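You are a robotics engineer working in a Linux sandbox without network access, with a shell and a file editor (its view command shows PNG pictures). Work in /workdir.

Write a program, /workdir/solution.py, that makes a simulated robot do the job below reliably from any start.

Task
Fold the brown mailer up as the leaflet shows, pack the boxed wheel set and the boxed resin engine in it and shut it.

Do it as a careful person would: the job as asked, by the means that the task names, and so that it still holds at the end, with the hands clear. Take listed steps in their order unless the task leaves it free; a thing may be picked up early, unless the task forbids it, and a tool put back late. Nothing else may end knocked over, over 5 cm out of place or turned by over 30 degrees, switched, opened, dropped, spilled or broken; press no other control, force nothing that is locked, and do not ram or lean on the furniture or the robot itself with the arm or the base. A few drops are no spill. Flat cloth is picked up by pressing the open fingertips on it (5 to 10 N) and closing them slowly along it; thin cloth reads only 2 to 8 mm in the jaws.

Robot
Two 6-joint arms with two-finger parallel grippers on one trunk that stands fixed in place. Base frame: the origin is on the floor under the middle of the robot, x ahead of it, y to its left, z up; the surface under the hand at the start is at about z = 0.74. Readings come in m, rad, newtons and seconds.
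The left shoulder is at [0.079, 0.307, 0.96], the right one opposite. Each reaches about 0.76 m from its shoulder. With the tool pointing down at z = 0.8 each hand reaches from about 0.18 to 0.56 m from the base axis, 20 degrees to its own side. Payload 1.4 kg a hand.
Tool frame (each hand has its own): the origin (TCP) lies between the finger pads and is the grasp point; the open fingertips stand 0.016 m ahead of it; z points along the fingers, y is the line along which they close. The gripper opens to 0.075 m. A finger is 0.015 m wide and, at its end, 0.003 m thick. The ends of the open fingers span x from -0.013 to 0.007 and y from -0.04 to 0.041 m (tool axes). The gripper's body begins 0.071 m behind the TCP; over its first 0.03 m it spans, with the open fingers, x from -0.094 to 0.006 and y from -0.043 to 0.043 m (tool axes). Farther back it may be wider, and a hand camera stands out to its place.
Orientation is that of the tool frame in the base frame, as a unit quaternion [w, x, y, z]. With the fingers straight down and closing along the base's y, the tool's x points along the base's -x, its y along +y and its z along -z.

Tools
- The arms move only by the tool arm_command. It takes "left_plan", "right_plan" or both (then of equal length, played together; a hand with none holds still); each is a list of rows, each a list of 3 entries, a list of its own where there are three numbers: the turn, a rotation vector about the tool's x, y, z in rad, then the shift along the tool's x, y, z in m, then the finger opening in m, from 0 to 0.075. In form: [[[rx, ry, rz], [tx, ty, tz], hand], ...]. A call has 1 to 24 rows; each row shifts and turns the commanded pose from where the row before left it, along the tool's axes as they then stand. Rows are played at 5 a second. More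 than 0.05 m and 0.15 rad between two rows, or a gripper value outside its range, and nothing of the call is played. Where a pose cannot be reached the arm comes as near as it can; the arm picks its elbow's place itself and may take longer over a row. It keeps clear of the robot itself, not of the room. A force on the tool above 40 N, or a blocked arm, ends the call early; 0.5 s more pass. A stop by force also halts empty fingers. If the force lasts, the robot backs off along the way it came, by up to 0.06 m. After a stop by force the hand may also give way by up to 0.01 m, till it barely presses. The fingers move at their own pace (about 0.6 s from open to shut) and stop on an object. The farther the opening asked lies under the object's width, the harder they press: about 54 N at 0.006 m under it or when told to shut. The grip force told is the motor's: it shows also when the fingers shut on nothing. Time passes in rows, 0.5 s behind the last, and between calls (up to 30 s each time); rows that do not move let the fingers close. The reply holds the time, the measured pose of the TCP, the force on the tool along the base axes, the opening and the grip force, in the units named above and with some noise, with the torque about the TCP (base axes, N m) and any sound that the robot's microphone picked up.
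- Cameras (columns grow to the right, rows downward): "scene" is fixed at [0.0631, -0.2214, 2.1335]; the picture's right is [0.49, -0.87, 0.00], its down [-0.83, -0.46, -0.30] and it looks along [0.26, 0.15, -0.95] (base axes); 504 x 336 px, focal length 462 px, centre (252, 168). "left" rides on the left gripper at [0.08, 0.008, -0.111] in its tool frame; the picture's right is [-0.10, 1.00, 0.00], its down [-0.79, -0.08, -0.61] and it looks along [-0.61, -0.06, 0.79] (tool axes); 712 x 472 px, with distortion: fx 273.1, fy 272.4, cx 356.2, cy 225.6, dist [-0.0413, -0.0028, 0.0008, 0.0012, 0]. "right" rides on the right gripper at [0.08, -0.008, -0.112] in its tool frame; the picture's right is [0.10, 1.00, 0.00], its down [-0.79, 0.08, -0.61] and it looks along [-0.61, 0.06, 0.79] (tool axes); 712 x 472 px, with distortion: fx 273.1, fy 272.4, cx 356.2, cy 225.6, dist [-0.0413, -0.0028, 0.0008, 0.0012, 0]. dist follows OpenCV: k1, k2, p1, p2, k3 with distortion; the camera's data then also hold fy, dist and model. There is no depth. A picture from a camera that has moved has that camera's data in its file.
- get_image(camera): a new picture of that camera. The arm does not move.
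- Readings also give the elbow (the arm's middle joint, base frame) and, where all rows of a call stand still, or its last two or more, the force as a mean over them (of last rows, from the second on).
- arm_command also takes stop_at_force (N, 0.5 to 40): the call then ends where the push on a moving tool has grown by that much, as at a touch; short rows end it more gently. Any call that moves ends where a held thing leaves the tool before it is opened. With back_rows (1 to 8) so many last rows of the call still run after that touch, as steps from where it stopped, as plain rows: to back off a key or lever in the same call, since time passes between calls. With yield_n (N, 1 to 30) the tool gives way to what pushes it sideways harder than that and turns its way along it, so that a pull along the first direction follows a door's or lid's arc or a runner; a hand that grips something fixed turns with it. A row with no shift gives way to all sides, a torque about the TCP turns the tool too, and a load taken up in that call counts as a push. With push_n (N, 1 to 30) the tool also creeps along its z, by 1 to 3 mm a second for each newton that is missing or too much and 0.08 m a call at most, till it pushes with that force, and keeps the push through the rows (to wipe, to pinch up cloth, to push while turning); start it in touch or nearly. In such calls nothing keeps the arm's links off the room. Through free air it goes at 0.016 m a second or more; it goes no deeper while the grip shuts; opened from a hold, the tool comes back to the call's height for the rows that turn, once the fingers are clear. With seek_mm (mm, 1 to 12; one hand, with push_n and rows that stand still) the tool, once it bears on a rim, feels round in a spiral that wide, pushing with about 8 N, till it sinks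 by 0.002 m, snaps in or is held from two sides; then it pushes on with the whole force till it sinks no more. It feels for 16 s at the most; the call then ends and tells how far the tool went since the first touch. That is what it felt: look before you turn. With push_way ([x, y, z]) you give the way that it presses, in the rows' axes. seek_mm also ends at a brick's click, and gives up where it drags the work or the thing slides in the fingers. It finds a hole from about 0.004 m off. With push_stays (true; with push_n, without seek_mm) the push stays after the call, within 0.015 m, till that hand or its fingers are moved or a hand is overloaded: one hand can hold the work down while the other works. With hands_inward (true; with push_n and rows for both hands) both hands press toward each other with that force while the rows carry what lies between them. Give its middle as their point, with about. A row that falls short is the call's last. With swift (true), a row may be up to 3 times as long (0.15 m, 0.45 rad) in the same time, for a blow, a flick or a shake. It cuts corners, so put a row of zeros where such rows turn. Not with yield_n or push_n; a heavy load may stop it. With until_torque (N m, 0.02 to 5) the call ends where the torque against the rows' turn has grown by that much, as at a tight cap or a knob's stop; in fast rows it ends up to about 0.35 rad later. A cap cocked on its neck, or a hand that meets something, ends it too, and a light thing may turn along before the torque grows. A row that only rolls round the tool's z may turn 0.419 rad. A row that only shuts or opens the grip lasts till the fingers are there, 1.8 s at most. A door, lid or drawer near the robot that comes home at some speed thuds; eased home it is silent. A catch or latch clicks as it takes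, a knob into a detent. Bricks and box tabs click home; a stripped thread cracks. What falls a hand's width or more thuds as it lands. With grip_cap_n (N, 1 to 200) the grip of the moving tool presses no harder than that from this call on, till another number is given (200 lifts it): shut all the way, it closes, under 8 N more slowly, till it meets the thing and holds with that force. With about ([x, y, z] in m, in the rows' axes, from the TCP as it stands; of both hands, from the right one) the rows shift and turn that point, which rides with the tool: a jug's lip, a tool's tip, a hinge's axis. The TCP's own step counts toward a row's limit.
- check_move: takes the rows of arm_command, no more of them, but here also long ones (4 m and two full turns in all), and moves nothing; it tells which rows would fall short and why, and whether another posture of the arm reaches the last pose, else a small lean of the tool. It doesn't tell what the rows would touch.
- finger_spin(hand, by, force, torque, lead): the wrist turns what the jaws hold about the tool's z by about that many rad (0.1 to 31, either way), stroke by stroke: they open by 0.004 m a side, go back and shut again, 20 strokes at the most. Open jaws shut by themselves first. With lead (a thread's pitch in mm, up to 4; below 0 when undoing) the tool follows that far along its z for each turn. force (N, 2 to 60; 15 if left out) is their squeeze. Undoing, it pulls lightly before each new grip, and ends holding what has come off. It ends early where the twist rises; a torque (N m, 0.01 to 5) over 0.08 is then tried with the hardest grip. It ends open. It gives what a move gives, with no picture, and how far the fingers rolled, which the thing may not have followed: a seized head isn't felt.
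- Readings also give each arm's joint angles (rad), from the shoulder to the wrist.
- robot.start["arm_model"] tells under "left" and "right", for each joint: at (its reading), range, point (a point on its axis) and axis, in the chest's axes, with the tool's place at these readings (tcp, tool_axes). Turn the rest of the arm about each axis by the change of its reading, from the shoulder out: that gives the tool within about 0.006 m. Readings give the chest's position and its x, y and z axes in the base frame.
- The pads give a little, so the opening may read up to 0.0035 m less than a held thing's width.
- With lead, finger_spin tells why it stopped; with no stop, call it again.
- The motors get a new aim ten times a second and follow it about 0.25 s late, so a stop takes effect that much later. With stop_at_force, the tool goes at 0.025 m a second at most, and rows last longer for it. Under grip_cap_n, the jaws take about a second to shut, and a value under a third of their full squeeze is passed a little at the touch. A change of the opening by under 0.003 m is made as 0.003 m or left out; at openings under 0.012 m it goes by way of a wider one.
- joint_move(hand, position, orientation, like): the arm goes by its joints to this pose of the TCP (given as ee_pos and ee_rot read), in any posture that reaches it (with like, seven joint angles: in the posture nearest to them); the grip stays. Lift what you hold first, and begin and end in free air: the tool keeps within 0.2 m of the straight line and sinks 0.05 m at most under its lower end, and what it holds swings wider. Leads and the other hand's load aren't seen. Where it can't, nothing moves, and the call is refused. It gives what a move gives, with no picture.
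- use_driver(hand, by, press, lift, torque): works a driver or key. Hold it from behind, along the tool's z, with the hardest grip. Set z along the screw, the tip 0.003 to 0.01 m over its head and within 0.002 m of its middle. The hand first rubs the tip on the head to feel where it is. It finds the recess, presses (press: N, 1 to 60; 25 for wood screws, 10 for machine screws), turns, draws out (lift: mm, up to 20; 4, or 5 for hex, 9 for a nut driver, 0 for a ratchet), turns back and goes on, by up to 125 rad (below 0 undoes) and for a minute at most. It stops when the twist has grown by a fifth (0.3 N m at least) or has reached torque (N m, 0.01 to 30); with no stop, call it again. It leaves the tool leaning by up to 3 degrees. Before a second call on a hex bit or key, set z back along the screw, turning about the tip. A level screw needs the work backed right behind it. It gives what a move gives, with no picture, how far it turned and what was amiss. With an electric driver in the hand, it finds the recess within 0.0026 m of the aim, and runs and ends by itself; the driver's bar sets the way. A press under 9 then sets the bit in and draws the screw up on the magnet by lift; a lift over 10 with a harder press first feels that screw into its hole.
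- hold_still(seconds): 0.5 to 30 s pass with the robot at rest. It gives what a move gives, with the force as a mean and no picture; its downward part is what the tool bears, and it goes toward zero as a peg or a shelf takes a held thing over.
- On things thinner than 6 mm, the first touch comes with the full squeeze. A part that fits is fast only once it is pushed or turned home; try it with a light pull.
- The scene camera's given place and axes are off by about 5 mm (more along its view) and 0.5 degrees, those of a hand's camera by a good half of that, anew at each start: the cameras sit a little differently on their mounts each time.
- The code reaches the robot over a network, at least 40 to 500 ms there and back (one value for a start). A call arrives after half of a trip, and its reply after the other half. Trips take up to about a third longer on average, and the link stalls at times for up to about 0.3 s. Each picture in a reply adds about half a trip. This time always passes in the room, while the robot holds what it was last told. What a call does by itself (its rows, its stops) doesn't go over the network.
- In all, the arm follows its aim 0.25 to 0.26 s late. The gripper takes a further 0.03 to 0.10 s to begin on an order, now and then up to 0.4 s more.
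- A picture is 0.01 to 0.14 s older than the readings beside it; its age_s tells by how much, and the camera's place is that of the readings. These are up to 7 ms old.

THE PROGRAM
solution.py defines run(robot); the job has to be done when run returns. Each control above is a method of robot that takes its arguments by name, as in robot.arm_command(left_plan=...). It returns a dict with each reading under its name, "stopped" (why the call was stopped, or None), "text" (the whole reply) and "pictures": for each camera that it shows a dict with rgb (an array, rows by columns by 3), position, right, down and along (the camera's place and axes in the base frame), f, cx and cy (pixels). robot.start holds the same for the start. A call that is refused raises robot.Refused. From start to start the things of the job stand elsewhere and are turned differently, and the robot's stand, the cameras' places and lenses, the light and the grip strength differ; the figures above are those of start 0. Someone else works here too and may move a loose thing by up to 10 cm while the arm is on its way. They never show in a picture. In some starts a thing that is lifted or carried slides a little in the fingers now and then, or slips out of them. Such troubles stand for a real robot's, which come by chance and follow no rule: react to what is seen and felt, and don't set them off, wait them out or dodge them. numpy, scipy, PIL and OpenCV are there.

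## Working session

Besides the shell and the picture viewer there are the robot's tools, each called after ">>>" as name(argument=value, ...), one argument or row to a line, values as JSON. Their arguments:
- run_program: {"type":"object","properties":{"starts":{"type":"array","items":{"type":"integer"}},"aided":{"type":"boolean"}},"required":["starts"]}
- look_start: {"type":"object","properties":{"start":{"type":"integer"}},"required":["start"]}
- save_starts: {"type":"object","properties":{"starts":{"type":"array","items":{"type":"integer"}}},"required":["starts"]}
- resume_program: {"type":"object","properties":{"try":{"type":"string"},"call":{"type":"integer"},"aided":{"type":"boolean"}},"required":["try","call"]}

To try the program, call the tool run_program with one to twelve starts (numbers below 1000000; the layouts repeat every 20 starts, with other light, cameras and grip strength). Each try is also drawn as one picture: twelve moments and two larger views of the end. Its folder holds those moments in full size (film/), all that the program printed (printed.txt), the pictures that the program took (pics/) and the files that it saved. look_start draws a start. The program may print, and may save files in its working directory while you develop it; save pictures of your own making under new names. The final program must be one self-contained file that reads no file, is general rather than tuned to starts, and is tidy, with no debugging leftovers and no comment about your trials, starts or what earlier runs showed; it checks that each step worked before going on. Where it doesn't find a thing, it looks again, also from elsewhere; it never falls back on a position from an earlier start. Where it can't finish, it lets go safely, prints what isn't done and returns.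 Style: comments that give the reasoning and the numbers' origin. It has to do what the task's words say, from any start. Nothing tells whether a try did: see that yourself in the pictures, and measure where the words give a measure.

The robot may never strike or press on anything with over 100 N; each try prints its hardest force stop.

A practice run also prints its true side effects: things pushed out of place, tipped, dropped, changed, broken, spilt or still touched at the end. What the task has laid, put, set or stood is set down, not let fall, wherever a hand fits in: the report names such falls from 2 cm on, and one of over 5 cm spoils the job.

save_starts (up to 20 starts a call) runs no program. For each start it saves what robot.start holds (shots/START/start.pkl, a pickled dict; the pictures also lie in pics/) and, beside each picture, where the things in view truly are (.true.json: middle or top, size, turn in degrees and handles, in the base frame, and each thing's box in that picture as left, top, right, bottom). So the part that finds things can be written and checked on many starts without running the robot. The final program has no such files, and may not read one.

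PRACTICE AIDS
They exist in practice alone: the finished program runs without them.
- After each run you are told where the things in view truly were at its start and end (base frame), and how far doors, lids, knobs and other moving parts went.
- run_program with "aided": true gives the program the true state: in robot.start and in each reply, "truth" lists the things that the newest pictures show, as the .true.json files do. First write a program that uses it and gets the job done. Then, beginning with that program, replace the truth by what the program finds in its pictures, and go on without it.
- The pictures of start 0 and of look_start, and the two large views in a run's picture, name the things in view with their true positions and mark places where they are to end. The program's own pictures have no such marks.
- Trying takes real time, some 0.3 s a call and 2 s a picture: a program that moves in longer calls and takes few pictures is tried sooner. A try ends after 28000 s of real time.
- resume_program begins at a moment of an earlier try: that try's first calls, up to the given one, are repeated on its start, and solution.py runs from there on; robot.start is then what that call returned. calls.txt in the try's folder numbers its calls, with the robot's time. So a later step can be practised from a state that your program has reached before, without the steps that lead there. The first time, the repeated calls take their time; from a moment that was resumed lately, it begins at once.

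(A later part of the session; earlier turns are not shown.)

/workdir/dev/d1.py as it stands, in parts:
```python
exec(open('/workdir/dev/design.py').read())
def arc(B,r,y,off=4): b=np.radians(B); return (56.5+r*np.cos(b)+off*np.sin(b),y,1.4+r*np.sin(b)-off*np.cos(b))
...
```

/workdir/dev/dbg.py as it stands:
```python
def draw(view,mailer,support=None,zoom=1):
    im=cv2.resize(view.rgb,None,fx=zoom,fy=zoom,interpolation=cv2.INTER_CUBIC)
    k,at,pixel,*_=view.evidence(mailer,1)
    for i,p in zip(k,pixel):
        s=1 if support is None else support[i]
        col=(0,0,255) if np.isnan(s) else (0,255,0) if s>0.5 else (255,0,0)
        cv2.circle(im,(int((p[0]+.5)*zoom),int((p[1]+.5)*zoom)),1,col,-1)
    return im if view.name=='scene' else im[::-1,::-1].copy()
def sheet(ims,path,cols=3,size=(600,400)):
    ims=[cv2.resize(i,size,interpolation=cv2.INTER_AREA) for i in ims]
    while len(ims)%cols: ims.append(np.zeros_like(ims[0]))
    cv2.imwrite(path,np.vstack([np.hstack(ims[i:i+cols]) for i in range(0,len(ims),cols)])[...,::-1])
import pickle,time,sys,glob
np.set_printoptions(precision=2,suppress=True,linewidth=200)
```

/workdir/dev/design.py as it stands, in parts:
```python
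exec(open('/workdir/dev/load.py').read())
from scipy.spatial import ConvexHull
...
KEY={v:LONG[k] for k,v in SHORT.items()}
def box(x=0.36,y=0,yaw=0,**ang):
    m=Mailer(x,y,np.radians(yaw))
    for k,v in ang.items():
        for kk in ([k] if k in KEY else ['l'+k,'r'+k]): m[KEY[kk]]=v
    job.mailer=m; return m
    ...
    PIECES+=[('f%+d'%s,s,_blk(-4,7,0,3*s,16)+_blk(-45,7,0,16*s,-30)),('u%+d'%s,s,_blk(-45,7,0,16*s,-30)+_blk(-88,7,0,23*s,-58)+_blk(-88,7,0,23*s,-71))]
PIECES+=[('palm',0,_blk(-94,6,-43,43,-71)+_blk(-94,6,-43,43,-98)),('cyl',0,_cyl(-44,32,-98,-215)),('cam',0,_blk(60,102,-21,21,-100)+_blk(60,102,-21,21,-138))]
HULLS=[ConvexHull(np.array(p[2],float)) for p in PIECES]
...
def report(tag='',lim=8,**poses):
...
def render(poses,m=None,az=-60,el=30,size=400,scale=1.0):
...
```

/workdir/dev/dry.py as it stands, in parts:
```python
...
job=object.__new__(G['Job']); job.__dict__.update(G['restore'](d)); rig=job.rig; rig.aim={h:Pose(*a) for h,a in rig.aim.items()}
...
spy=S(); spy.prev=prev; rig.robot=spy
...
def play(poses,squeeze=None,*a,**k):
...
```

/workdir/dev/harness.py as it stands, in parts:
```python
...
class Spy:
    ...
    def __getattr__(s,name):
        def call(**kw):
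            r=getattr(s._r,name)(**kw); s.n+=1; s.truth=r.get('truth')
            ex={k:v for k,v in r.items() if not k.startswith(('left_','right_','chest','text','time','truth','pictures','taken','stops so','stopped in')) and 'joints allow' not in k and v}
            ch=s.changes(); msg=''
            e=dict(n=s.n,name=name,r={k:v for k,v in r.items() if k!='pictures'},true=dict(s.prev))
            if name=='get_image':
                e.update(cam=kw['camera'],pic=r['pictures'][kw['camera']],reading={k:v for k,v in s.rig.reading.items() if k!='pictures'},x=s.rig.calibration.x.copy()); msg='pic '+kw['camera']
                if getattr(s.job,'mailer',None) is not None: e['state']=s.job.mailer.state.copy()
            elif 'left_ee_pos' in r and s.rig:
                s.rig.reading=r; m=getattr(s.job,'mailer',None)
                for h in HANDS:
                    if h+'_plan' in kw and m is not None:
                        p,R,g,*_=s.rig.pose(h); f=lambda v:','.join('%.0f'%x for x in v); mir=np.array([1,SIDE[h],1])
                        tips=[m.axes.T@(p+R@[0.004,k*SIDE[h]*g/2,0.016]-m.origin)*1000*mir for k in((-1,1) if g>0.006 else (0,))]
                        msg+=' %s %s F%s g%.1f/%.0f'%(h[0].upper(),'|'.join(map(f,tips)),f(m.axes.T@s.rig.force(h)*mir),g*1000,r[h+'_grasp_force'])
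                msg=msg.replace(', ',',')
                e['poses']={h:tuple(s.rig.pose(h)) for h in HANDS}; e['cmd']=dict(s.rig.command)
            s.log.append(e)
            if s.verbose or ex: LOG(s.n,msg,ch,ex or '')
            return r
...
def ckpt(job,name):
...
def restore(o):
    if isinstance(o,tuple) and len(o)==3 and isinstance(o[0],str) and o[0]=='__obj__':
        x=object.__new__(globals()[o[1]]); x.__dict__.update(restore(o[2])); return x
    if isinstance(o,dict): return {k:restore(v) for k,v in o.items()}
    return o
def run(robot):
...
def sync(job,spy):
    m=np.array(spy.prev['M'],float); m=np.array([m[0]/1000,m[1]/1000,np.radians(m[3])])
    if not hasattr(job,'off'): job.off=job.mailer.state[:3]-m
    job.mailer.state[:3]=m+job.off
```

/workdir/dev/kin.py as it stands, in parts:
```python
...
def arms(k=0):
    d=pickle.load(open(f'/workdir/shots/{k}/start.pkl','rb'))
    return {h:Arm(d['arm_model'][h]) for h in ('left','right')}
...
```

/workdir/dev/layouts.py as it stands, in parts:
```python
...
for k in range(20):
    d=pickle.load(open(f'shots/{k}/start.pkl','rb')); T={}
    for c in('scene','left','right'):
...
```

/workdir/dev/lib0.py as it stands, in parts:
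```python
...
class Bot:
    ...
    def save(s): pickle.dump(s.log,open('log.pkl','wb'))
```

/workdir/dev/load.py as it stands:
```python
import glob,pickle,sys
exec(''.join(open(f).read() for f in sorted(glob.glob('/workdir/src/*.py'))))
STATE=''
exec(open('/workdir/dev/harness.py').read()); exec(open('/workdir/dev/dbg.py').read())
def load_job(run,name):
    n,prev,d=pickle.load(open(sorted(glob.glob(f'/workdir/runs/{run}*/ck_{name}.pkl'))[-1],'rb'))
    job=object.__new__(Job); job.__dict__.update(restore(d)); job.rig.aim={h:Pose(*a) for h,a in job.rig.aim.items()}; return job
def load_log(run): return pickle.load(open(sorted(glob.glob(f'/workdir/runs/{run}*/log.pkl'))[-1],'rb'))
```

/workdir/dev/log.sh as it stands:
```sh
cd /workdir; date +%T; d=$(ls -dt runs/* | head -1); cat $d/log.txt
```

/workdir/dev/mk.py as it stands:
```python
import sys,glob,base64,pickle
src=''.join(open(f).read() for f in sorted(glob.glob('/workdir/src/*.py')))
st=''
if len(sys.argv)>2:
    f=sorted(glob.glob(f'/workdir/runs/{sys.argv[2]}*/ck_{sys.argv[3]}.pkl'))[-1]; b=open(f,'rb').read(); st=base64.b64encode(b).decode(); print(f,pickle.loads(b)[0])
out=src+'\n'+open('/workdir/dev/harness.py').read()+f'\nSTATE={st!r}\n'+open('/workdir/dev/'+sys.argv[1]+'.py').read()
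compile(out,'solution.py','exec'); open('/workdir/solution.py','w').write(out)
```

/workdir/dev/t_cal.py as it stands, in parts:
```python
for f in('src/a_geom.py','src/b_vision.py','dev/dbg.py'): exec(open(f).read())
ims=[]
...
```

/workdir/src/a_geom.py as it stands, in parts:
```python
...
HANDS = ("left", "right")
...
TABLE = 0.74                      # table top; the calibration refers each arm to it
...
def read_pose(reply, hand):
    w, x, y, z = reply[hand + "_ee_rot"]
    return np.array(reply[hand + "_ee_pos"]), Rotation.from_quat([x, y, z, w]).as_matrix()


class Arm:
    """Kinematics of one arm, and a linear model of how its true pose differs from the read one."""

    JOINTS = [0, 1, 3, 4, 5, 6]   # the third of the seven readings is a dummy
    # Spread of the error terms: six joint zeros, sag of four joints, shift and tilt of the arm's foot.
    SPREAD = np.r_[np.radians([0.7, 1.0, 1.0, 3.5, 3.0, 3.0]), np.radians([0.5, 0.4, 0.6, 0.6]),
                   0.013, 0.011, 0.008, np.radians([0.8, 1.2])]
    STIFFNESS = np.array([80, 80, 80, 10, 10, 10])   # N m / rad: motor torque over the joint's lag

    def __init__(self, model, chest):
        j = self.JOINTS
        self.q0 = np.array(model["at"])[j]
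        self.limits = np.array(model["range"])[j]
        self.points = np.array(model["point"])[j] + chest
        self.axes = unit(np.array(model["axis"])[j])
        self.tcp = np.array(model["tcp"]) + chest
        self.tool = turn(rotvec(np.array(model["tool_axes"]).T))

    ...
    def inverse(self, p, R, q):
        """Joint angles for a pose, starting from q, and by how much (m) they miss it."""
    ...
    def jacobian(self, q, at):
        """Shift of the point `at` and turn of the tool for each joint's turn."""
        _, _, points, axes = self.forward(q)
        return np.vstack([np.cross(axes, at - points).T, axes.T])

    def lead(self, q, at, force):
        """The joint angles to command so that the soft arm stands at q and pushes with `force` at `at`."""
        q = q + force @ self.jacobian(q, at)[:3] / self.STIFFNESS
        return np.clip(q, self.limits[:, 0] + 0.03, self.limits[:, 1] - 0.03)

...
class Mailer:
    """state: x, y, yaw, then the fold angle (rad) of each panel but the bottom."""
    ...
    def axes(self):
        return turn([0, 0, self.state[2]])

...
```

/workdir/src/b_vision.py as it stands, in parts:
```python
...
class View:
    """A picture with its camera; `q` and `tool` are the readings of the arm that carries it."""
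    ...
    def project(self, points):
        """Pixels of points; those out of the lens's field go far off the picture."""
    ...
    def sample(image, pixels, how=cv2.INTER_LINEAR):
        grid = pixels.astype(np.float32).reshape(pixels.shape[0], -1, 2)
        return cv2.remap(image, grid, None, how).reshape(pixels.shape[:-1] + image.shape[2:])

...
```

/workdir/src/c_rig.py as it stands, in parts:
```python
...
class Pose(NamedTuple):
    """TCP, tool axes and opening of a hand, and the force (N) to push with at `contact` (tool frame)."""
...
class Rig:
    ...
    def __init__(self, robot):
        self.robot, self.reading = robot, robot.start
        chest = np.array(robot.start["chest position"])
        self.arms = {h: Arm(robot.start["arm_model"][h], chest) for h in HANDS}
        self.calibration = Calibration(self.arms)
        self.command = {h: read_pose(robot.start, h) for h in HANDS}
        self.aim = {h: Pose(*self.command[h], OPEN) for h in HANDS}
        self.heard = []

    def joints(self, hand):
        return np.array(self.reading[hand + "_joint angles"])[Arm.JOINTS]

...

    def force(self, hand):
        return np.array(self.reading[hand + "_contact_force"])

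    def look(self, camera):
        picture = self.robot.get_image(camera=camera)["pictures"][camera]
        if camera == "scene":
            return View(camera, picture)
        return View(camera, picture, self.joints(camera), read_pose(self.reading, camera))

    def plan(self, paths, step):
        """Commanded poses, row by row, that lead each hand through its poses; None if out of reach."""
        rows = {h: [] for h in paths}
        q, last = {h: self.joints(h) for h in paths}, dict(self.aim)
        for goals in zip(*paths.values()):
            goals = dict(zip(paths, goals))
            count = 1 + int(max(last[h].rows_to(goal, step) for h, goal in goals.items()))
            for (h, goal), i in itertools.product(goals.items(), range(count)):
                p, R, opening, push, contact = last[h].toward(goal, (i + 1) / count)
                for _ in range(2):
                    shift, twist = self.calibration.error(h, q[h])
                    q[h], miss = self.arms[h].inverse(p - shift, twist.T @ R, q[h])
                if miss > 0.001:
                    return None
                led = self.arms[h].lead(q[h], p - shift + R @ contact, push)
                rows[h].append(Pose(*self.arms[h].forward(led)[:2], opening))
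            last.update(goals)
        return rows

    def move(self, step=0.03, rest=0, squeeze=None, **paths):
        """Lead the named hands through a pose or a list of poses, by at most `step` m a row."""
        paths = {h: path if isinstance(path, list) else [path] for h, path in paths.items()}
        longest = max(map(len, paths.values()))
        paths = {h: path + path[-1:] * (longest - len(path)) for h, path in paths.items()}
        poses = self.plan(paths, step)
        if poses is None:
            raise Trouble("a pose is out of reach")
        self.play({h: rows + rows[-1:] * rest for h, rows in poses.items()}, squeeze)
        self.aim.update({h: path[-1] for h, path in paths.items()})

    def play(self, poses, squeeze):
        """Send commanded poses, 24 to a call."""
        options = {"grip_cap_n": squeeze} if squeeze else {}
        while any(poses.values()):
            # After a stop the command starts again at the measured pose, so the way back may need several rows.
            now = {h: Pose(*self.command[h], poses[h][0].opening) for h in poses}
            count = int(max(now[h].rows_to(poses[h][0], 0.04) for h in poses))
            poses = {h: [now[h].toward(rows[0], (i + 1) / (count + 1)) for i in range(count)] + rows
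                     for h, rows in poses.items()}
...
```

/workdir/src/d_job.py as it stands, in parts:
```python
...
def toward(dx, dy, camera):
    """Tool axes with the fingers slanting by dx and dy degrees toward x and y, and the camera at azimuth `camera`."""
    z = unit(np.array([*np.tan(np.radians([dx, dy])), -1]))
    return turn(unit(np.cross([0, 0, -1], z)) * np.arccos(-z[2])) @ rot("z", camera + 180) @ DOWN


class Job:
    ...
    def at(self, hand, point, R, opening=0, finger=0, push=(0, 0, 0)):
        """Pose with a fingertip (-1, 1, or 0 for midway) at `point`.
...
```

```bash
cd /workdir; cat > dev/x1.py <<'E'
def experiment(job,spy):
    rig=job.rig; at=job.at
    spy.verbose=True; sync(job,spy); h,o='right','left'
    def arc(B,r,y,off=4): b=np.radians(B); return (56.5+r*np.cos(b)+off*np.sin(b),y,1.4+r*np.sin(b)-off*np.cos(b))
    rig.move(**{h:at(h,arc(12,70,70),toward(-12,-55,170))},step=0.015,rest=1)
    rig.move(**{h:at(h,arc(15,54,35),toward(-20,-55,160))},step=0.01,rest=1)
    for B,dx in((45,-25),(70,-30),(95,-33),(115,-33),(130,-30),(145,-30),(160,-30)):
        R=toward(dx,-55,160)
        rig.move(**{h:at(h,arc(B,52,35),R)},step=0.01,rest=1)
        if B==95: ckpt(job,'b95')
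    rig.look('scene')
    rig.move(**{h:[at(h,arc(B,52,50),toward(-22,-55,160)) for B in(130,100,70,45)]},step=0.015,rest=1)
    rig.look('scene')
E
python3 dev/mk.py x1 029 end; python3 dev/dry.py 2>&1 | tail -5
```

```text
/workdir/runs/029_start16/ck_end.pkl 54
dry ok, 17 s
```

>>> resume_program(
  try="029_start16",
  call=54,
  aided=true,
)

```text
start 16: the program ran to its end; ended at 121 s after 12 calls; force stops 0; side effects: swap mailer is still touched; swap mailer lid is still touched; picture: runs/030_start16/film.png
truly, at the start (base frame, m): brown mailer middle [0.39, -0.045, 0.741], turned -90.0 degrees; boxed wheel set middle [0.571, 0.189, 0.749], turned -130.0 degrees; brown mailer inside top [0.394, -0.045, 0.743], turned -90.0 degrees; boxed resin engine middle [0.573, -0.282, 0.749], turned -49.0 degrees; brown mailer right inner wall middle [0.39, -0.239, 0.741], turned to 0.0 degrees (shut 90.0, open 0.0); brown mailer right wall top middle [0.39, -0.205, 0.741], turned to 0.0 degrees (shut 90.0, open 0.0); brown mailer right front ear middle [0.303, -0.16, 0.741], turned to -0.0 degrees (shut 90.0, open 0.0); brown mailer left inner wall middle [0.389, 0.149, 0.741], turned to 0.0 degrees (shut 90.0, open 0.0); folded blue t-shirt middle [0.56, 0.653, 0.771], turned -89.0 degrees; brown mailer right outer wall middle [0.39, -0.17, 0.741], turned to -0.0 degrees (shut 90.0, open 0.0); folded blue t-shirt middle [0.563, 0.657, 0.75], turned -91.0 degrees; brown mailer left wall top middle [0.389, 0.115, 0.741], turned to 0.0 degrees (shut 90.0, open 0.0)
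truly, at the end (base frame, m): brown mailer middle [0.344, -0.015, 0.741], turned -95.0 degrees; boxed wheel set middle [0.571, 0.189, 0.749], turned -130.0 degrees; brown mailer inside top [0.348, -0.015, 0.743], turned -95.0 degrees; boxed resin engine middle [0.573, -0.282, 0.749], turned -49.0 degrees; brown mailer left outer wall middle [0.356, 0.11, 0.742], turned to 0.3 degrees (shut 90.0, open 0.0); brown mailer back wall middle [0.417, -0.022, 0.768], turned to 56.9 degrees (shut 90.0, open 0.0); brown mailer lid middle [0.463, -0.026, 0.841], turned to 1.0 degrees (shut 90.0, open 0.0); brown mailer left front ear middle [0.268, 0.108, 0.742], turned to 1.4 degrees (shut 90.0, open 0.0); brown mailer left wall top middle [0.359, 0.145, 0.742], turned to -0.0 degrees (shut 90.0, open 0.0); brown mailer right lid wing middle [0.445, -0.127, 0.847], turned to 27.5 degrees (shut 90.0, open 0.0); brown mailer right back ear middle [0.405, -0.136, 0.767], turned to 0.1 degrees (shut 90.0, open 0.0); brown mailer left back ear middle [0.427, 0.093, 0.767], turned to 1.0 degrees (shut 90.0, open 0.0); brown mailer front wall middle [0.256, -0.006, 0.742], turned to 0.0 degrees (shut 90.0, open 0.0); brown mailer left inner wall middle [0.362, 0.179, 0.742], turned to -0.0 degrees (shut 90.0, open 0.0); brown mailer tuck flap middle [0.507, -0.03, 0.911], turned to 0.1 degrees (shut 90.0, open 0.0); brown mailer right outer wall middle [0.332, -0.139, 0.742], turned to 0.0 degrees (shut 90.0, open 0.0)
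truly, parts that move: brown mailer right inner wall turns from 90 (shut) to 0 (open) degrees: 0 at the start, 0 to 0 on the way, -0 at the end; brown mailer right wall top turns from 90 (shut) to 0 (open) degrees: 0 at the start, 0 to 0 on the way, 0 at the end; brown mailer right front ear turns from 90 (shut) to 0 (open) degrees: -0 at the start, -0 to -0 on the way, 0 at the end; brown mailer left inner wall turns from 90 (shut) to 0 (open) degrees: 0 at the start, 0 to 0 on the way, -0 at the end; brown mailer right outer wall turns from 90 (shut) to 0 (open) degrees: -0 at the start, -0 to -0 on the way, 0 at the end; brown mailer left wall top turns from 90 (shut) to 0 (open) degrees: 0 at the start, 0 to 0 on the way, -0 at the end; brown mailer right lid wing turns from 90 (shut) to 0 (open) degrees: 16.6 at the start, 16.6 to 58.3 on the way, 27.5 at the end; brown mailer right back ear turns from 90 (shut) to 0 (open) degrees: 0.1 at the start, 0.1 to 0.1 on the way, 0.1 at the end
```

```bash
cd /workdir; sh dev/log.sh
```

```text
12:10:04
55  R 130,76,17 F-1,2,1 g0.0/43 rw=45 B=30 
56  R 113,41,12 F-1,2,0 g0.0/43 B=52 rw=30 
57  R 98,40,27 F0,1,-1 g0.0/44 M=(356,-10,1,2,0) B=60 L=2 rw=29 
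58  R 80,41,41 F7,1,-2 g0.0/42 B=68 L=3 
59  R 70,40,45 F7,1,-2 g0.0/43 M=(356,-10,0,2,0) B=74 L=1 rw=28 
CKPT b95 59
60  R 57,40,47 F6,1,-0 g0.0/43 M=(356,-10,0,1,0) B=90 
61  R 53,38,44 F8,1,-0 g0.0/43 M=(355,-10,0,1,0) lo=0 B=92 L=-2 
62  R 46,38,36 F4,0,0 g0.0/43 M=(350,-12,0,-2,0) B=94 L=-3 
63  R 41,38,26 F7,2,1 g0.0/43 M=(346,-14,0,-4,0) L=-2 
64 pic scene  
65  R 96,50,35 F-4,0,0 g0.0/43 M=(344,-15,0,-5,0) B=57 L=1 
66 pic scene  
CKPT end 66
```

```bash
cd /workdir; cat > dev/why.py <<'E'
# contacts and a sketch at logged calls: why.py RUN n n n [az]
exec(open('/workdir/dev/design.py').read())
run=sys.argv[1]; ns=[int(a) for a in sys.argv[2:] if a.isdigit()]; azs=[float(a[3:]) for a in sys.argv if a.startswith('az=')]
j=load_job(run,'end'); ims=[]; poses={h:Pose(*j.rig.aim[h][:3]) for h in HANDS}
for e in load_log(run):
    poses.update({h:Pose(*p) for h,p in e.get('poses',{}).items()})
    if e['n'] not in ns: continue
    t=dict(e['true']); M=t.pop('M'); m=box(M[0]/1000,M[1]/1000,M[3],**{k:v for k,v in t.items() if k in KEY}); m.state[:3]+=getattr(j,'off',0)
    report(e['n'],lim=4,**poses)
    for az in azs: ims.append(render(poses.values(),az=az,el=25,scale=1.1))
if ims: sheet(ims,'v/a.png',min(4,len(ims)),(380,380))
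E
python3 dev/why.py 030 56 58 59 60 61 63; python3 - <<'E'
from PIL import Image; import glob
fs=sorted(glob.glob('/workdir/runs/030*/film/*')); print(Image.open(fs[0]).size,len(fs))
a=Image.open(fs[9]); b=Image.open(sorted(glob.glob('/workdir/runs/030*/pics/*scene.png'))[0]).crop((150,60,430,300)).resize((700,600),Image.LANCZOS)
W=Image.new('RGB',(1500,600)); W.paste(b,(0,0)); W.paste(a.resize((800,800*a.size[1]//a.size[0])),(700,0)); W.save('/workdir/v/a.png')
E
```

```text
56 |L j3:47 table:-3(f-1@0) bot:-1(f+1@0) F:2(f-1@8) |R j4:28 L:0(palm@86) rw:-1(palm@110) |gap 144
58 |L j3:47 table:-3(f-1@0) bot:-1(f+1@0) F:2(f-1@8) |R j4:14 B:0(f+1@20) L:-0(u+1@68) rw:-1(palm@92) |gap 115
59 |L j3:47 table:-3(f-1@0) bot:-1(f+1@0) F:2(f-1@8) |R j4:19 B:-3(f+1@22) L:-4(f+1@21) rw:-2(u+1@68) |gap 108
60 |L j3:47 table:-3(f-1@0) bot:-1(f+1@0) F:1(f-1@6) |R j4:26 B:-1(f+1@0) L:0(f+1@17) |gap 103
61 |L j3:47 table:-3(f-1@0) bot:-1(f+1@0) F:2(f-1@7) |R j5:32 B:-1(f+1@0) L:-1(f+1@23) rw:2(cam@113) |gap 101
63 |L j3:47 table:-3(f-1@0) bot:-1(f-1@0) F:3(f-1@7) |R j5:32 B:-1(f+1@0) rw:4(cam@112) |gap 102
(640, 400) 12
```

View /workdir/v/a.png

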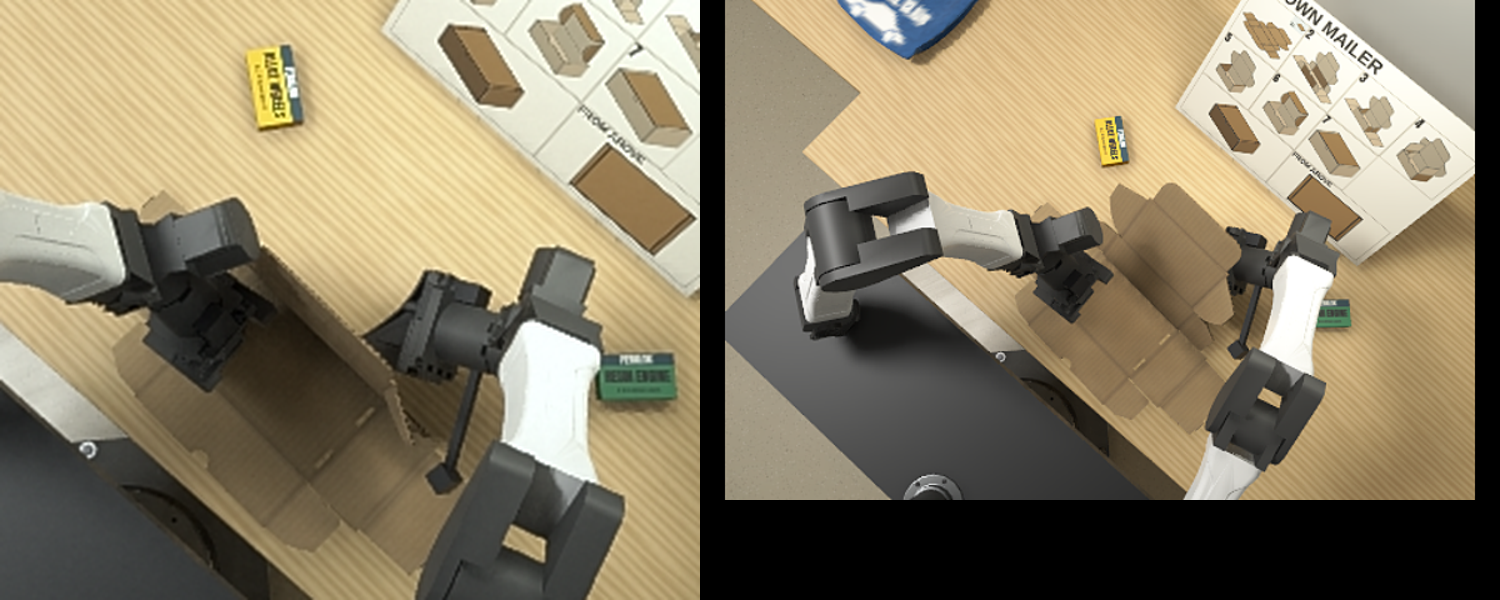

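```bash
cd /workdir; sed -i "s/('cam',0,_blk(60,102,-21,21,-100)+_blk(60,102,-21,21,-138))/('cam',0,_blk(70,105,-22,22,-102)+_blk(70,105,-22,22,-138)),('rod',0,_blk(-15,80,-12,12,-118)+_blk(-15,80,-12,12,-130))/" dev/design.py
cat > dev/x2.py <<'E'
def experiment(job,spy):
    rig=job.rig; at=job.at; job.mailer=Mailer(0.34,0,0); rng=np.random.default_rng(0); out=[]
    p=np.array([0,130,130.]); a=np.array([0,-30,150.])
    rig.move(**{h:at(h,p,toward(*a)) for h in HANDS})
    for i in range(45):
        s=rng.choice([4,10,25,40]); p=np.clip(p+s*rng.standard_normal(3),[-40,100,90],[80,180,170])
        if i%3==0: a=np.clip(a+s/3*rng.standard_normal(3),[-10,-50,110],[25,-15,180])
        step=rng.choice([0.005,0.01,0.02]); rest=int(rng.choice([0,0,4])); q0={h:rig.joints(h) for h in HANDS}
        try: rig.move(step=step,rest=rest,**{h:at(h,p,toward(*a)) for h in HANDS})
        except Trouble: continue
        out.append({h:(q0[h],rig.joints(h),rig.arms[h].inverse(*rig.command[h],rig.joints(h))[0],rig.arms[h].inverse(*read_pose(rig.reading,h),rig.joints(h))[0],rig.command[h][0]-read_pose(rig.reading,h)[0],step,rest) for h in HANDS})
    pickle.dump(out,open('fric.pkl','wb'))
E
python3 dev/mk.py x2
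```

```text
(no output)
```

>>> run_program(
  starts=[16,3],
  aided=true,
)

```text
start 16: the program ran to its end; ended at 71 s after 46 calls; force stops 0; side effects: none; picture: runs/031_start16/film.png
truly, at the start (base frame, m): brown mailer middle [0.39, -0.045, 0.741], turned -90.0 degrees; boxed wheel set middle [0.571, 0.189, 0.749], turned -130.0 degrees; brown mailer inside top [0.394, -0.045, 0.743], turned -90.0 degrees; boxed resin engine middle [0.573, -0.282, 0.749], turned -49.0 degrees; brown mailer right inner wall middle [0.39, -0.239, 0.741], turned to 0.0 degrees (shut 90.0, open 0.0); brown mailer right wall top middle [0.39, -0.205, 0.741], turned to 0.0 degrees (shut 90.0, open 0.0); brown mailer right front ear middle [0.303, -0.16, 0.741], turned to -0.0 degrees (shut 90.0, open 0.0); brown mailer left inner wall middle [0.389, 0.149, 0.741], turned to 0.0 degrees (shut 90.0, open 0.0); folded blue t-shirt middle [0.56, 0.653, 0.771], turned -89.0 degrees; brown mailer right outer wall middle [0.39, -0.17, 0.741], turned to -0.0 degrees (shut 90.0, open 0.0); folded blue t-shirt middle [0.563, 0.657, 0.75], turned -91.0 degrees; brown mailer left wall top middle [0.389, 0.115, 0.741], turned to 0.0 degrees (shut 90.0, open 0.0)
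truly, at the end (base frame, m): brown mailer middle [0.39, -0.045, 0.741], turned -90.0 degrees; boxed wheel set middle [0.571, 0.189, 0.749], turned -130.0 degrees; brown mailer inside top [0.394, -0.045, 0.743], turned -90.0 degrees; boxed resin engine middle [0.573, -0.282, 0.749], turned -49.0 degrees; brown mailer left wall top middle [0.389, 0.115, 0.741], turned to 0.0 degrees (shut 90.0, open 0.0); brown mailer left outer wall middle [0.389, 0.08, 0.741], turned to -0.0 degrees (shut 90.0, open 0.0); brown mailer left inner wall middle [0.389, 0.149, 0.741], turned to 0.0 degrees (shut 90.0, open 0.0); brown mailer left front ear middle [0.303, 0.069, 0.741], turned to -0.0 degrees (shut 90.0, open 0.0); brown mailer right outer wall middle [0.39, -0.17, 0.741], turned to -0.0 degrees (shut 90.0, open 0.0); brown mailer right front ear middle [0.303, -0.16, 0.741], turned to -0.0 degrees (shut 90.0, open 0.0); brown mailer front wall middle [0.302, -0.046, 0.741], turned to 0.0 degrees (shut 90.0, open 0.0); brown mailer right wall top middle [0.39, -0.205, 0.741], turned to 0.0 degrees (shut 90.0, open 0.0); brown mailer left back ear middle [0.476, 0.07, 0.741], turned to 0.0 degrees (shut 90.0, open 0.0); brown mailer right back ear middle [0.477, -0.16, 0.741], turned to 0.0 degrees (shut 90.0, open 0.0); brown mailer back wall middle [0.478, -0.045, 0.741], turned to -0.0 degrees (shut 90.0, open 0.0); brown mailer right inner wall middle [0.39, -0.239, 0.741], turned to 0.0 degrees (shut 90.0, open 0.0)
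truly, parts that move: brown mailer right inner wall turns from 90 (shut) to 0 (open) degrees: 0 at the start, 0 to 0 on the way, 0 at the end; brown mailer right wall top turns from 90 (shut) to 0 (open) degrees: 0 at the start, 0 to 0 on the way, 0 at the end; brown mailer right front ear turns from 90 (shut) to 0 (open) degrees: -0 at the start, -0 to -0 on the way, -0 at the end; brown mailer left inner wall turns from 90 (shut) to 0 (open) degrees: 0 at the start, 0 to 0 on the way, 0 at the end; brown mailer right outer wall turns from 90 (shut) to 0 (open) degrees: -0 at the start, -0 to -0 on the way, -0 at the end; brown mailer left wall top turns from 90 (shut) to 0 (open) degrees: 0 at the start, 0 to 0 on the way, 0 at the end; brown mailer left outer wall turns from 90 (shut) to 0 (open) degrees: -0 at the start, -0 to -0 on the way, -0 at the end; brown mailer left front ear turns from 90 (shut) to 0 (open) degrees: -0 at the start, -0 to -0 on the way, -0 at the end

start 3: the program ran to its end; ended at 70 s after 46 calls; force stops 0; side effects: none; picture: runs/031_start3/film.png
truly, at the start (base frame, m): brown mailer middle [0.384, -0.044, 0.741], turned -118.0 degrees; boxed wheel set middle [0.58, 0.222, 0.749], turned -167.0 degrees; brown mailer inside top [0.387, -0.046, 0.743], turned -118.0 degrees; boxed resin engine middle [0.573, -0.329, 0.749], turned 27.0 degrees; brown mailer right inner wall middle [0.293, -0.216, 0.741], turned to 0.0 degrees (shut 90.0, open 0.0); brown mailer right wall top middle [0.309, -0.186, 0.741], turned to 0.0 degrees (shut 90.0, open 0.0); brown mailer left front ear middle [0.361, 0.098, 0.741], turned to -0.0 degrees (shut 90.0, open 0.0); brown mailer right back ear middle [0.407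, -0.186, 0.741], turned to 0.0 degrees (shut 90.0, open 0.0); brown mailer right lid wing middle [0.489, -0.219, 0.741], turned to 0.0 degrees (shut 90.0, open 0.0); brown mailer left inner wall middle [0.474, 0.128, 0.741], turned to 0.0 degrees (shut 90.0, open 0.0); brown mailer right outer wall middle [0.325, -0.155, 0.741], turned to -0.0 degrees (shut 90.0, open 0.0)
truly, at the end (base frame, m): brown mailer middle [0.384, -0.044, 0.741], turned -118.0 degrees; boxed wheel set middle [0.58, 0.222, 0.749], turned -167.0 degrees; brown mailer inside top [0.387, -0.046, 0.743], turned -118.0 degrees; boxed resin engine middle [0.573, -0.329, 0.749], turned 27.0 degrees; brown mailer left front ear middle [0.361, 0.098, 0.741], turned to -0.0 degrees (shut 90.0, open 0.0); brown mailer right outer wall middle [0.325, -0.155, 0.741], turned to -0.0 degrees (shut 90.0, open 0.0); brown mailer left outer wall middle [0.442, 0.067, 0.741], turned to -0.0 degrees (shut 90.0, open 0.0); brown mailer right back ear middle [0.407, -0.186, 0.741], turned to 0.0 degrees (shut 90.0, open 0.0); brown mailer right wall top middle [0.309, -0.186, 0.741], turned to 0.0 degrees (shut 90.0, open 0.0); brown mailer left wall top middle [0.458, 0.097, 0.741], turned to 0.0 degrees (shut 90.0, open 0.0); brown mailer back wall middle [0.462, -0.085, 0.741], turned to -0.0 degrees (shut 90.0, open 0.0); brown mailer right front ear middle [0.253, -0.106, 0.741], turned to -0.0 degrees (shut 90.0, open 0.0); brown mailer left inner wall middle [0.474, 0.128, 0.741], turned to 0.0 degrees (shut 90.0, open 0.0); brown mailer front wall middle [0.306, -0.003, 0.741], turned to 0.0 degrees (shut 90.0, open 0.0); brown mailer right inner wall middle [0.293, -0.216, 0.741], turned to 0.0 degrees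 (shut 90.0, open 0.0); brown mailer right lid wing middle [0.489, -0.219, 0.741], turned to 0.0 degrees (shut 90.0, open 0.0)
truly, parts that move: brown mailer right inner wall turns from 90 (shut) to 0 (open) degrees: 0 at the start, 0 to 0 on the way, 0 at the end; brown mailer right wall top turns from 90 (shut) to 0 (open) degrees: 0 at the start, 0 to 0 on the way, 0 at the end; brown mailer left front ear turns from 90 (shut) to 0 (open) degrees: -0 at the start, -0 to -0 on the way, -0 at the end; brown mailer right back ear turns from 90 (shut) to 0 (open) degrees: 0 at the start, 0 to 0 on the way, 0 at the end; brown mailer right lid wing turns from 90 (shut) to 0 (open) degrees: 0 at the start, 0 to 0 on the way, 0 at the end; brown mailer left inner wall turns from 90 (shut) to 0 (open) degrees: 0 at the start, 0 to 0 on the way, 0 at the end; brown mailer right outer wall turns from 90 (shut) to 0 (open) degrees: -0 at the start, -0 to -0 on the way, -0 at the end; brown mailer right front ear turns from 90 (shut) to 0 (open) degrees: -0 at the start, -0 to -0 on the way, -0 at the end
```

```bash
cd /workdir; cat > dev/fric.py <<'E'
import pickle,glob,numpy as np,cv2
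np.set_printoptions(precision=2,suppress=True)
fs=sorted(glob.glob('/workdir/runs/*/fric.pkl'))[-2:]; im=np.full((4*190,6*240,3),255,np.uint8); row=0
for f in fs:
    o=pickle.load(open(f,'rb'))
    for h in('left','right'):
        q0,q,c,qi,e,step,rest=[np.array(x) for x in zip(*[r[h] for r in o])]
        lag=np.degrees(c-qi); mv=np.degrees(c-q0); print(f[14:25],h,'rms mm',np.sqrt((e**2).mean(0))*1000,'fk',np.degrees(np.abs(q-qi).max()).round(2))
        for j in range(6):
            cx,cy=j*240+120,row*190+95; cv2.line(im,(cx-110,cy),(cx+110,cy),(180,180,180)); cv2.line(im,(cx,cy-80),(cx,cy+80),(180,180,180))
            for x,y,s,r in zip(mv[:,j],lag[:,j],step,rest): cv2.circle(im,(int(cx+np.clip(x,-7,7)*15),int(cy-np.clip(y,-1.1,1.1)*80)),3,{0.005:(255,0,0),0.01:(0,160,0),0.02:(0,0,255)}[s],-1 if r else 1)
        row+=1
cv2.imwrite('/workdir/v/a.png',im)
E
python3 dev/fric.py
```

```text
031_start16 left rms mm [1.23 0.99 1.82] fk 0.3
031_start16 right rms mm [1.36 1.14 1.83] fk 0.19
031_start3/ left rms mm [1.   0.97 1.83] fk 0.23
031_start3/ right rms mm [0.96 1.01 1.81] fk 0.18
```

View /workdir/v/a.png

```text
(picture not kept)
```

```bash
cd /workdir; python3 - <<'E'
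s=open('src/a_geom.py').read()
s=s.replace('''the joint's lag
''','''the joint's lag
    DRAG = np.radians([0.17, 0.4, 0.35, 0.25, 0.25, 0.28])   # friction leaves a joint this far behind
''',1)
open('src/a_geom.py','w').write(s)
s=open('src/c_rig.py').read()
s=s.replace('''    def force(self, hand):
        return np.array(self.reading[hand + "_contact_force"])
''','''    def force(self, hand):
        """The force with which the contact point pushes, from how far the soft joints are bent."""
        arm, (p, R) = self.arms[hand], read_pose(self.reading, hand)
        q = arm.inverse(p, R, self.joints(hand))[0]
        bent = arm.inverse(*self.command[hand], q)[0] - q - self.slack[hand]
        return np.linalg.lstsq((arm.jacobian(q, p + R @ self.aim[hand].contact)[:3] / Arm.STIFFNESS).T, bent, rcond=None)[0]
''')
s=s.replace('''        self.heard = []
''','''        self.slack = {h: np.zeros(6) for h in HANDS}
        self.heard = []
''')
s=s.replace('''dict(self.aim)
        for goals''','''dict(self.aim)
        slack = dict(self.slack)
        for goals''')
s=s.replace('''                for _ in range(2):
                    shift''','''                before = q[h]
                for _ in range(2):
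                    shift''')
s=s.replace('''                led = self.arms[h].lead(q[h], p''','''                if rows[h]:
                    slack[h] = np.clip(slack[h] + 2 * (q[h] - before), -Arm.DRAG, Arm.DRAG)
                led = self.arms[h].lead(q[h] + slack[h], p''')
s=s.replace('''            last.update(goals)
''','''            last.update(goals)
        self.slack = slack
''')
s=s.replace('''        self.play({h: rows + rows[-1:] * rest for h, rows in poses.items()}, squeeze)
        self.aim.update({h: path[-1] for h, path in paths.items()})
''','''        self.aim.update({h: path[-1] for h, path in paths.items()})
        self.play({h: rows + rows[-1:] * rest for h, rows in poses.items()}, squeeze)

    def sweep(self, most, step=0.01, **paths):
        """Move against a load: each leg pushes with the force felt on the last one, up to `most` N."""
        for goals in zip(*paths.values()):
            forces = {h: self.force(h) for h in paths}
            self.move(step, **{h: goal._replace(push=goal.push + forces[h] * min(1, most / (np.linalg.norm(forces[h]) + 1e-9)))
                               for h, goal in zip(paths, goals)})
''')
open('src/c_rig.py','w').write(s)
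s=open('dev/harness.py').read()
s=s.replace("f(m.axes.T@s.rig.force(h)*mir)","','.join('%.1f'%x for x in m.axes.T@s.rig.force(h)*mir)")
s=s.replace("x.__dict__.update(restore(o[2])); return x","x.__dict__.update(restore(o[2]))\n        if o[1]=='Rig': x.__dict__.setdefault('slack',{h:np.zeros(6) for h in HANDS})\n        return x")
s=s.replace("' %s %s F%s g%.1f/%.0f'%(","' %s %s F%s%s'%(").replace("g*1000,r[h+'_grasp_force'])","' g%.0f/%.0f'%(g*1000,r[h+'_grasp_force']) if g>0.0005 else '')")
open('dev/harness.py','w').write(s)
E
cat > dev/x1.py <<'E'
def experiment(job,spy):
    rig=job.rig; at=job.at
    spy.verbose=True; sync(job,spy); h,o='right','left'
    def arc(B,r,y,off=4): b=np.radians(B); return (56.5+r*np.cos(b)+off*np.sin(b),y,1.4+r*np.sin(b)-off*np.cos(b))
    rig.sweep(5,**{h:[at(h,arc(B,54,35),toward(dx,-50,160)) for B,dx in((85,-28),(100,-28),(112,-20),(124,-15),(134,-10),(142,-5),(142,-5))]})
    rig.look('scene')
    rig.move(**{h:[at(h,arc(B,52,50),toward(-22,-55,160)) for B in(130,100,70,45)]+[at(h,(100,200,80),toward(0,-30,160))]},step=0.015,rest=1)
    rig.look('scene')
E
python3 dev/mk.py x1 030 b95; python3 dev/dry.py 2>&1 | tail -5
```

```text
/workdir/runs/030_start16/ck_b95.pkl 59
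dry ok, 13 s
```

>>> resume_program(
  try="030_start16",
  call=59,
  aided=true,
)

```text
start 16: the program ran to its end; ended at 125 s after 10 calls; force stops 0; side effects: swap mailer is still touched; picture: runs/032_start16/film.png
truly, at the start (base frame, m): brown mailer middle [0.39, -0.045, 0.741], turned -90.0 degrees; boxed wheel set middle [0.571, 0.189, 0.749], turned -130.0 degrees; brown mailer inside top [0.394, -0.045, 0.743], turned -90.0 degrees; boxed resin engine middle [0.573, -0.282, 0.749], turned -49.0 degrees; brown mailer right inner wall middle [0.39, -0.239, 0.741], turned to 0.0 degrees (shut 90.0, open 0.0); brown mailer right wall top middle [0.39, -0.205, 0.741], turned to 0.0 degrees (shut 90.0, open 0.0); brown mailer right front ear middle [0.303, -0.16, 0.741], turned to -0.0 degrees (shut 90.0, open 0.0); brown mailer left inner wall middle [0.389, 0.149, 0.741], turned to 0.0 degrees (shut 90.0, open 0.0); folded blue t-shirt middle [0.56, 0.653, 0.771], turned -89.0 degrees; brown mailer right outer wall middle [0.39, -0.17, 0.741], turned to -0.0 degrees (shut 90.0, open 0.0); folded blue t-shirt middle [0.563, 0.657, 0.75], turned -91.0 degrees; brown mailer left wall top middle [0.389, 0.115, 0.741], turned to 0.0 degrees (shut 90.0, open 0.0)
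truly, at the end (base frame, m): brown mailer middle [0.34, -0.016, 0.741], turned -98.0 degrees; boxed wheel set middle [0.571, 0.189, 0.749], turned -130.0 degrees; brown mailer inside top [0.343, -0.016, 0.743], turned -98.0 degrees; boxed resin engine middle [0.573, -0.282, 0.749], turned -49.0 degrees; brown mailer left outer wall middle [0.357, 0.108, 0.742], turned to 0.1 degrees (shut 90.0, open 0.0); brown mailer left front ear middle [0.27, 0.11, 0.742], turned to 1.3 degrees (shut 90.0, open 0.0); brown mailer right lid wing middle [0.446, -0.135, 0.84], turned to 27.4 degrees (shut 90.0, open 0.0); brown mailer left wall top middle [0.362, 0.142, 0.742], turned to -0.0 degrees (shut 90.0, open 0.0); brown mailer left back ear middle [0.43, 0.088, 0.765], turned to 1.0 degrees (shut 90.0, open 0.0); brown mailer front wall middle [0.253, -0.004, 0.742], turned to 0.0 degrees (shut 90.0, open 0.0); brown mailer left inner wall middle [0.366, 0.176, 0.742], turned to -0.0 degrees (shut 90.0, open 0.0); brown mailer right back ear middle [0.398, -0.14, 0.765], turned to 0.1 degrees (shut 90.0, open 0.0); brown mailer back wall middle [0.415, -0.026, 0.766], turned to 51.1 degrees (shut 90.0, open 0.0); brown mailer left lid wing middle [0.483, 0.07, 0.834], turned to 0.0 degrees (shut 90.0, open 0.0); brown mailer lid middle [0.469, -0.034, 0.833], turned to 0.3 degrees (shut 90.0, open 0.0); brown mailer right wall top middle [0.317, -0.174, 0.742], turned to -0.0 degrees (shut 90.0, open 0.0)
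truly, parts that move: brown mailer right inner wall turns from 90 (shut) to 0 (open) degrees: 0 at the start, 0 to 0 on the way, 0 at the end; brown mailer right wall top turns from 90 (shut) to 0 (open) degrees: 0 at the start, 0 to 0 on the way, -0 at the end; brown mailer right front ear turns from 90 (shut) to 0 (open) degrees: -0 at the start, -0 to -0 on the way, -0 at the end; brown mailer left inner wall turns from 90 (shut) to 0 (open) degrees: 0 at the start, 0 to 0 on the way, -0 at the end; brown mailer right outer wall turns from 90 (shut) to 0 (open) degrees: -0 at the start, -0 to -0 on the way, 0 at the end; brown mailer left wall top turns from 90 (shut) to 0 (open) degrees: 0 at the start, 0 to 0 on the way, -0 at the end; brown mailer right lid wing turns from 90 (shut) to 0 (open) degrees: 27.4 at the start, 27.4 to 45.3 on the way, 27.4 at the end; brown mailer left outer wall turns from 90 (shut) to 0 (open) degrees: 0.8 at the start, 0.1 to 0.8 on the way, 0.1 at the end
```

```bash
cd /workdir; sh dev/log.sh
```

```text
12:16:32
60  R 63,37,54 F-4.2,0.2,1.9 M=(355,-10,0,1,0) lo=0 B=83 
61  R 51,34,64 F-4.7,-0.3,0.4 B=94 L=-5 
62  R 46,33,63 F-5.9,-1.2,-1.9 M=(354,-10,0,1,0) B=98 L=-10 
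63  R 32,35,46 F-5.2,-0.4,-0.7 M=(342,-15,0,-7,0) L=-6 rw=27 
64  R 26,36,45 F-6.0,-0.6,-1.1 M=(340,-16,0,-8,0) B=102 L=-4 
65  R 25,35,44 F-6.1,-2.0,-3.0  
66  R 26,35,43 F-5.9,-2.0,-3.3  
67 pic scene  
68  R 99,200,78 F-0.2,0.4,0.8 B=51 L=0 
69 pic scene  
CKPT end 69
```

```bash
cd /workdir; cat > dev/layouts2.py <<'E'
exec(open('/workdir/dev/load.py').read())
import json
ims=[]
for k in map(int,sys.argv[1:]):
    d=pickle.load(open(f'shots/{k}/start.pkl','rb'))
    cell=0.002; xs=np.arange(0.85,0.05,-cell); ys=np.arange(0.5,-0.5,-cell)
    plane=np.stack(np.broadcast_arrays(xs[:,None],ys,TABLE),-1)
    v=View('scene',d['pictures']['scene']); im=v.sample(v.rgb,v.project(plane)).copy()
    for x in np.arange(0.1,0.85,0.1):
        for y in np.arange(-0.4,0.45,0.1): cv2.circle(im,(round((0.5-y)/cell),round((0.85-x)/cell)),3 if abs(x-0.6)<.01 else 1,(255,0,0),-1)
    cv2.putText(im,str(k),(5,20),0,0.7,(255,0,255),2); ims.append(im)
sheet(ims,'v/a.png',3,(500,400))
E
python3 dev/layouts2.py 2 4 8 10 14 18
```

```text
(no output)
```

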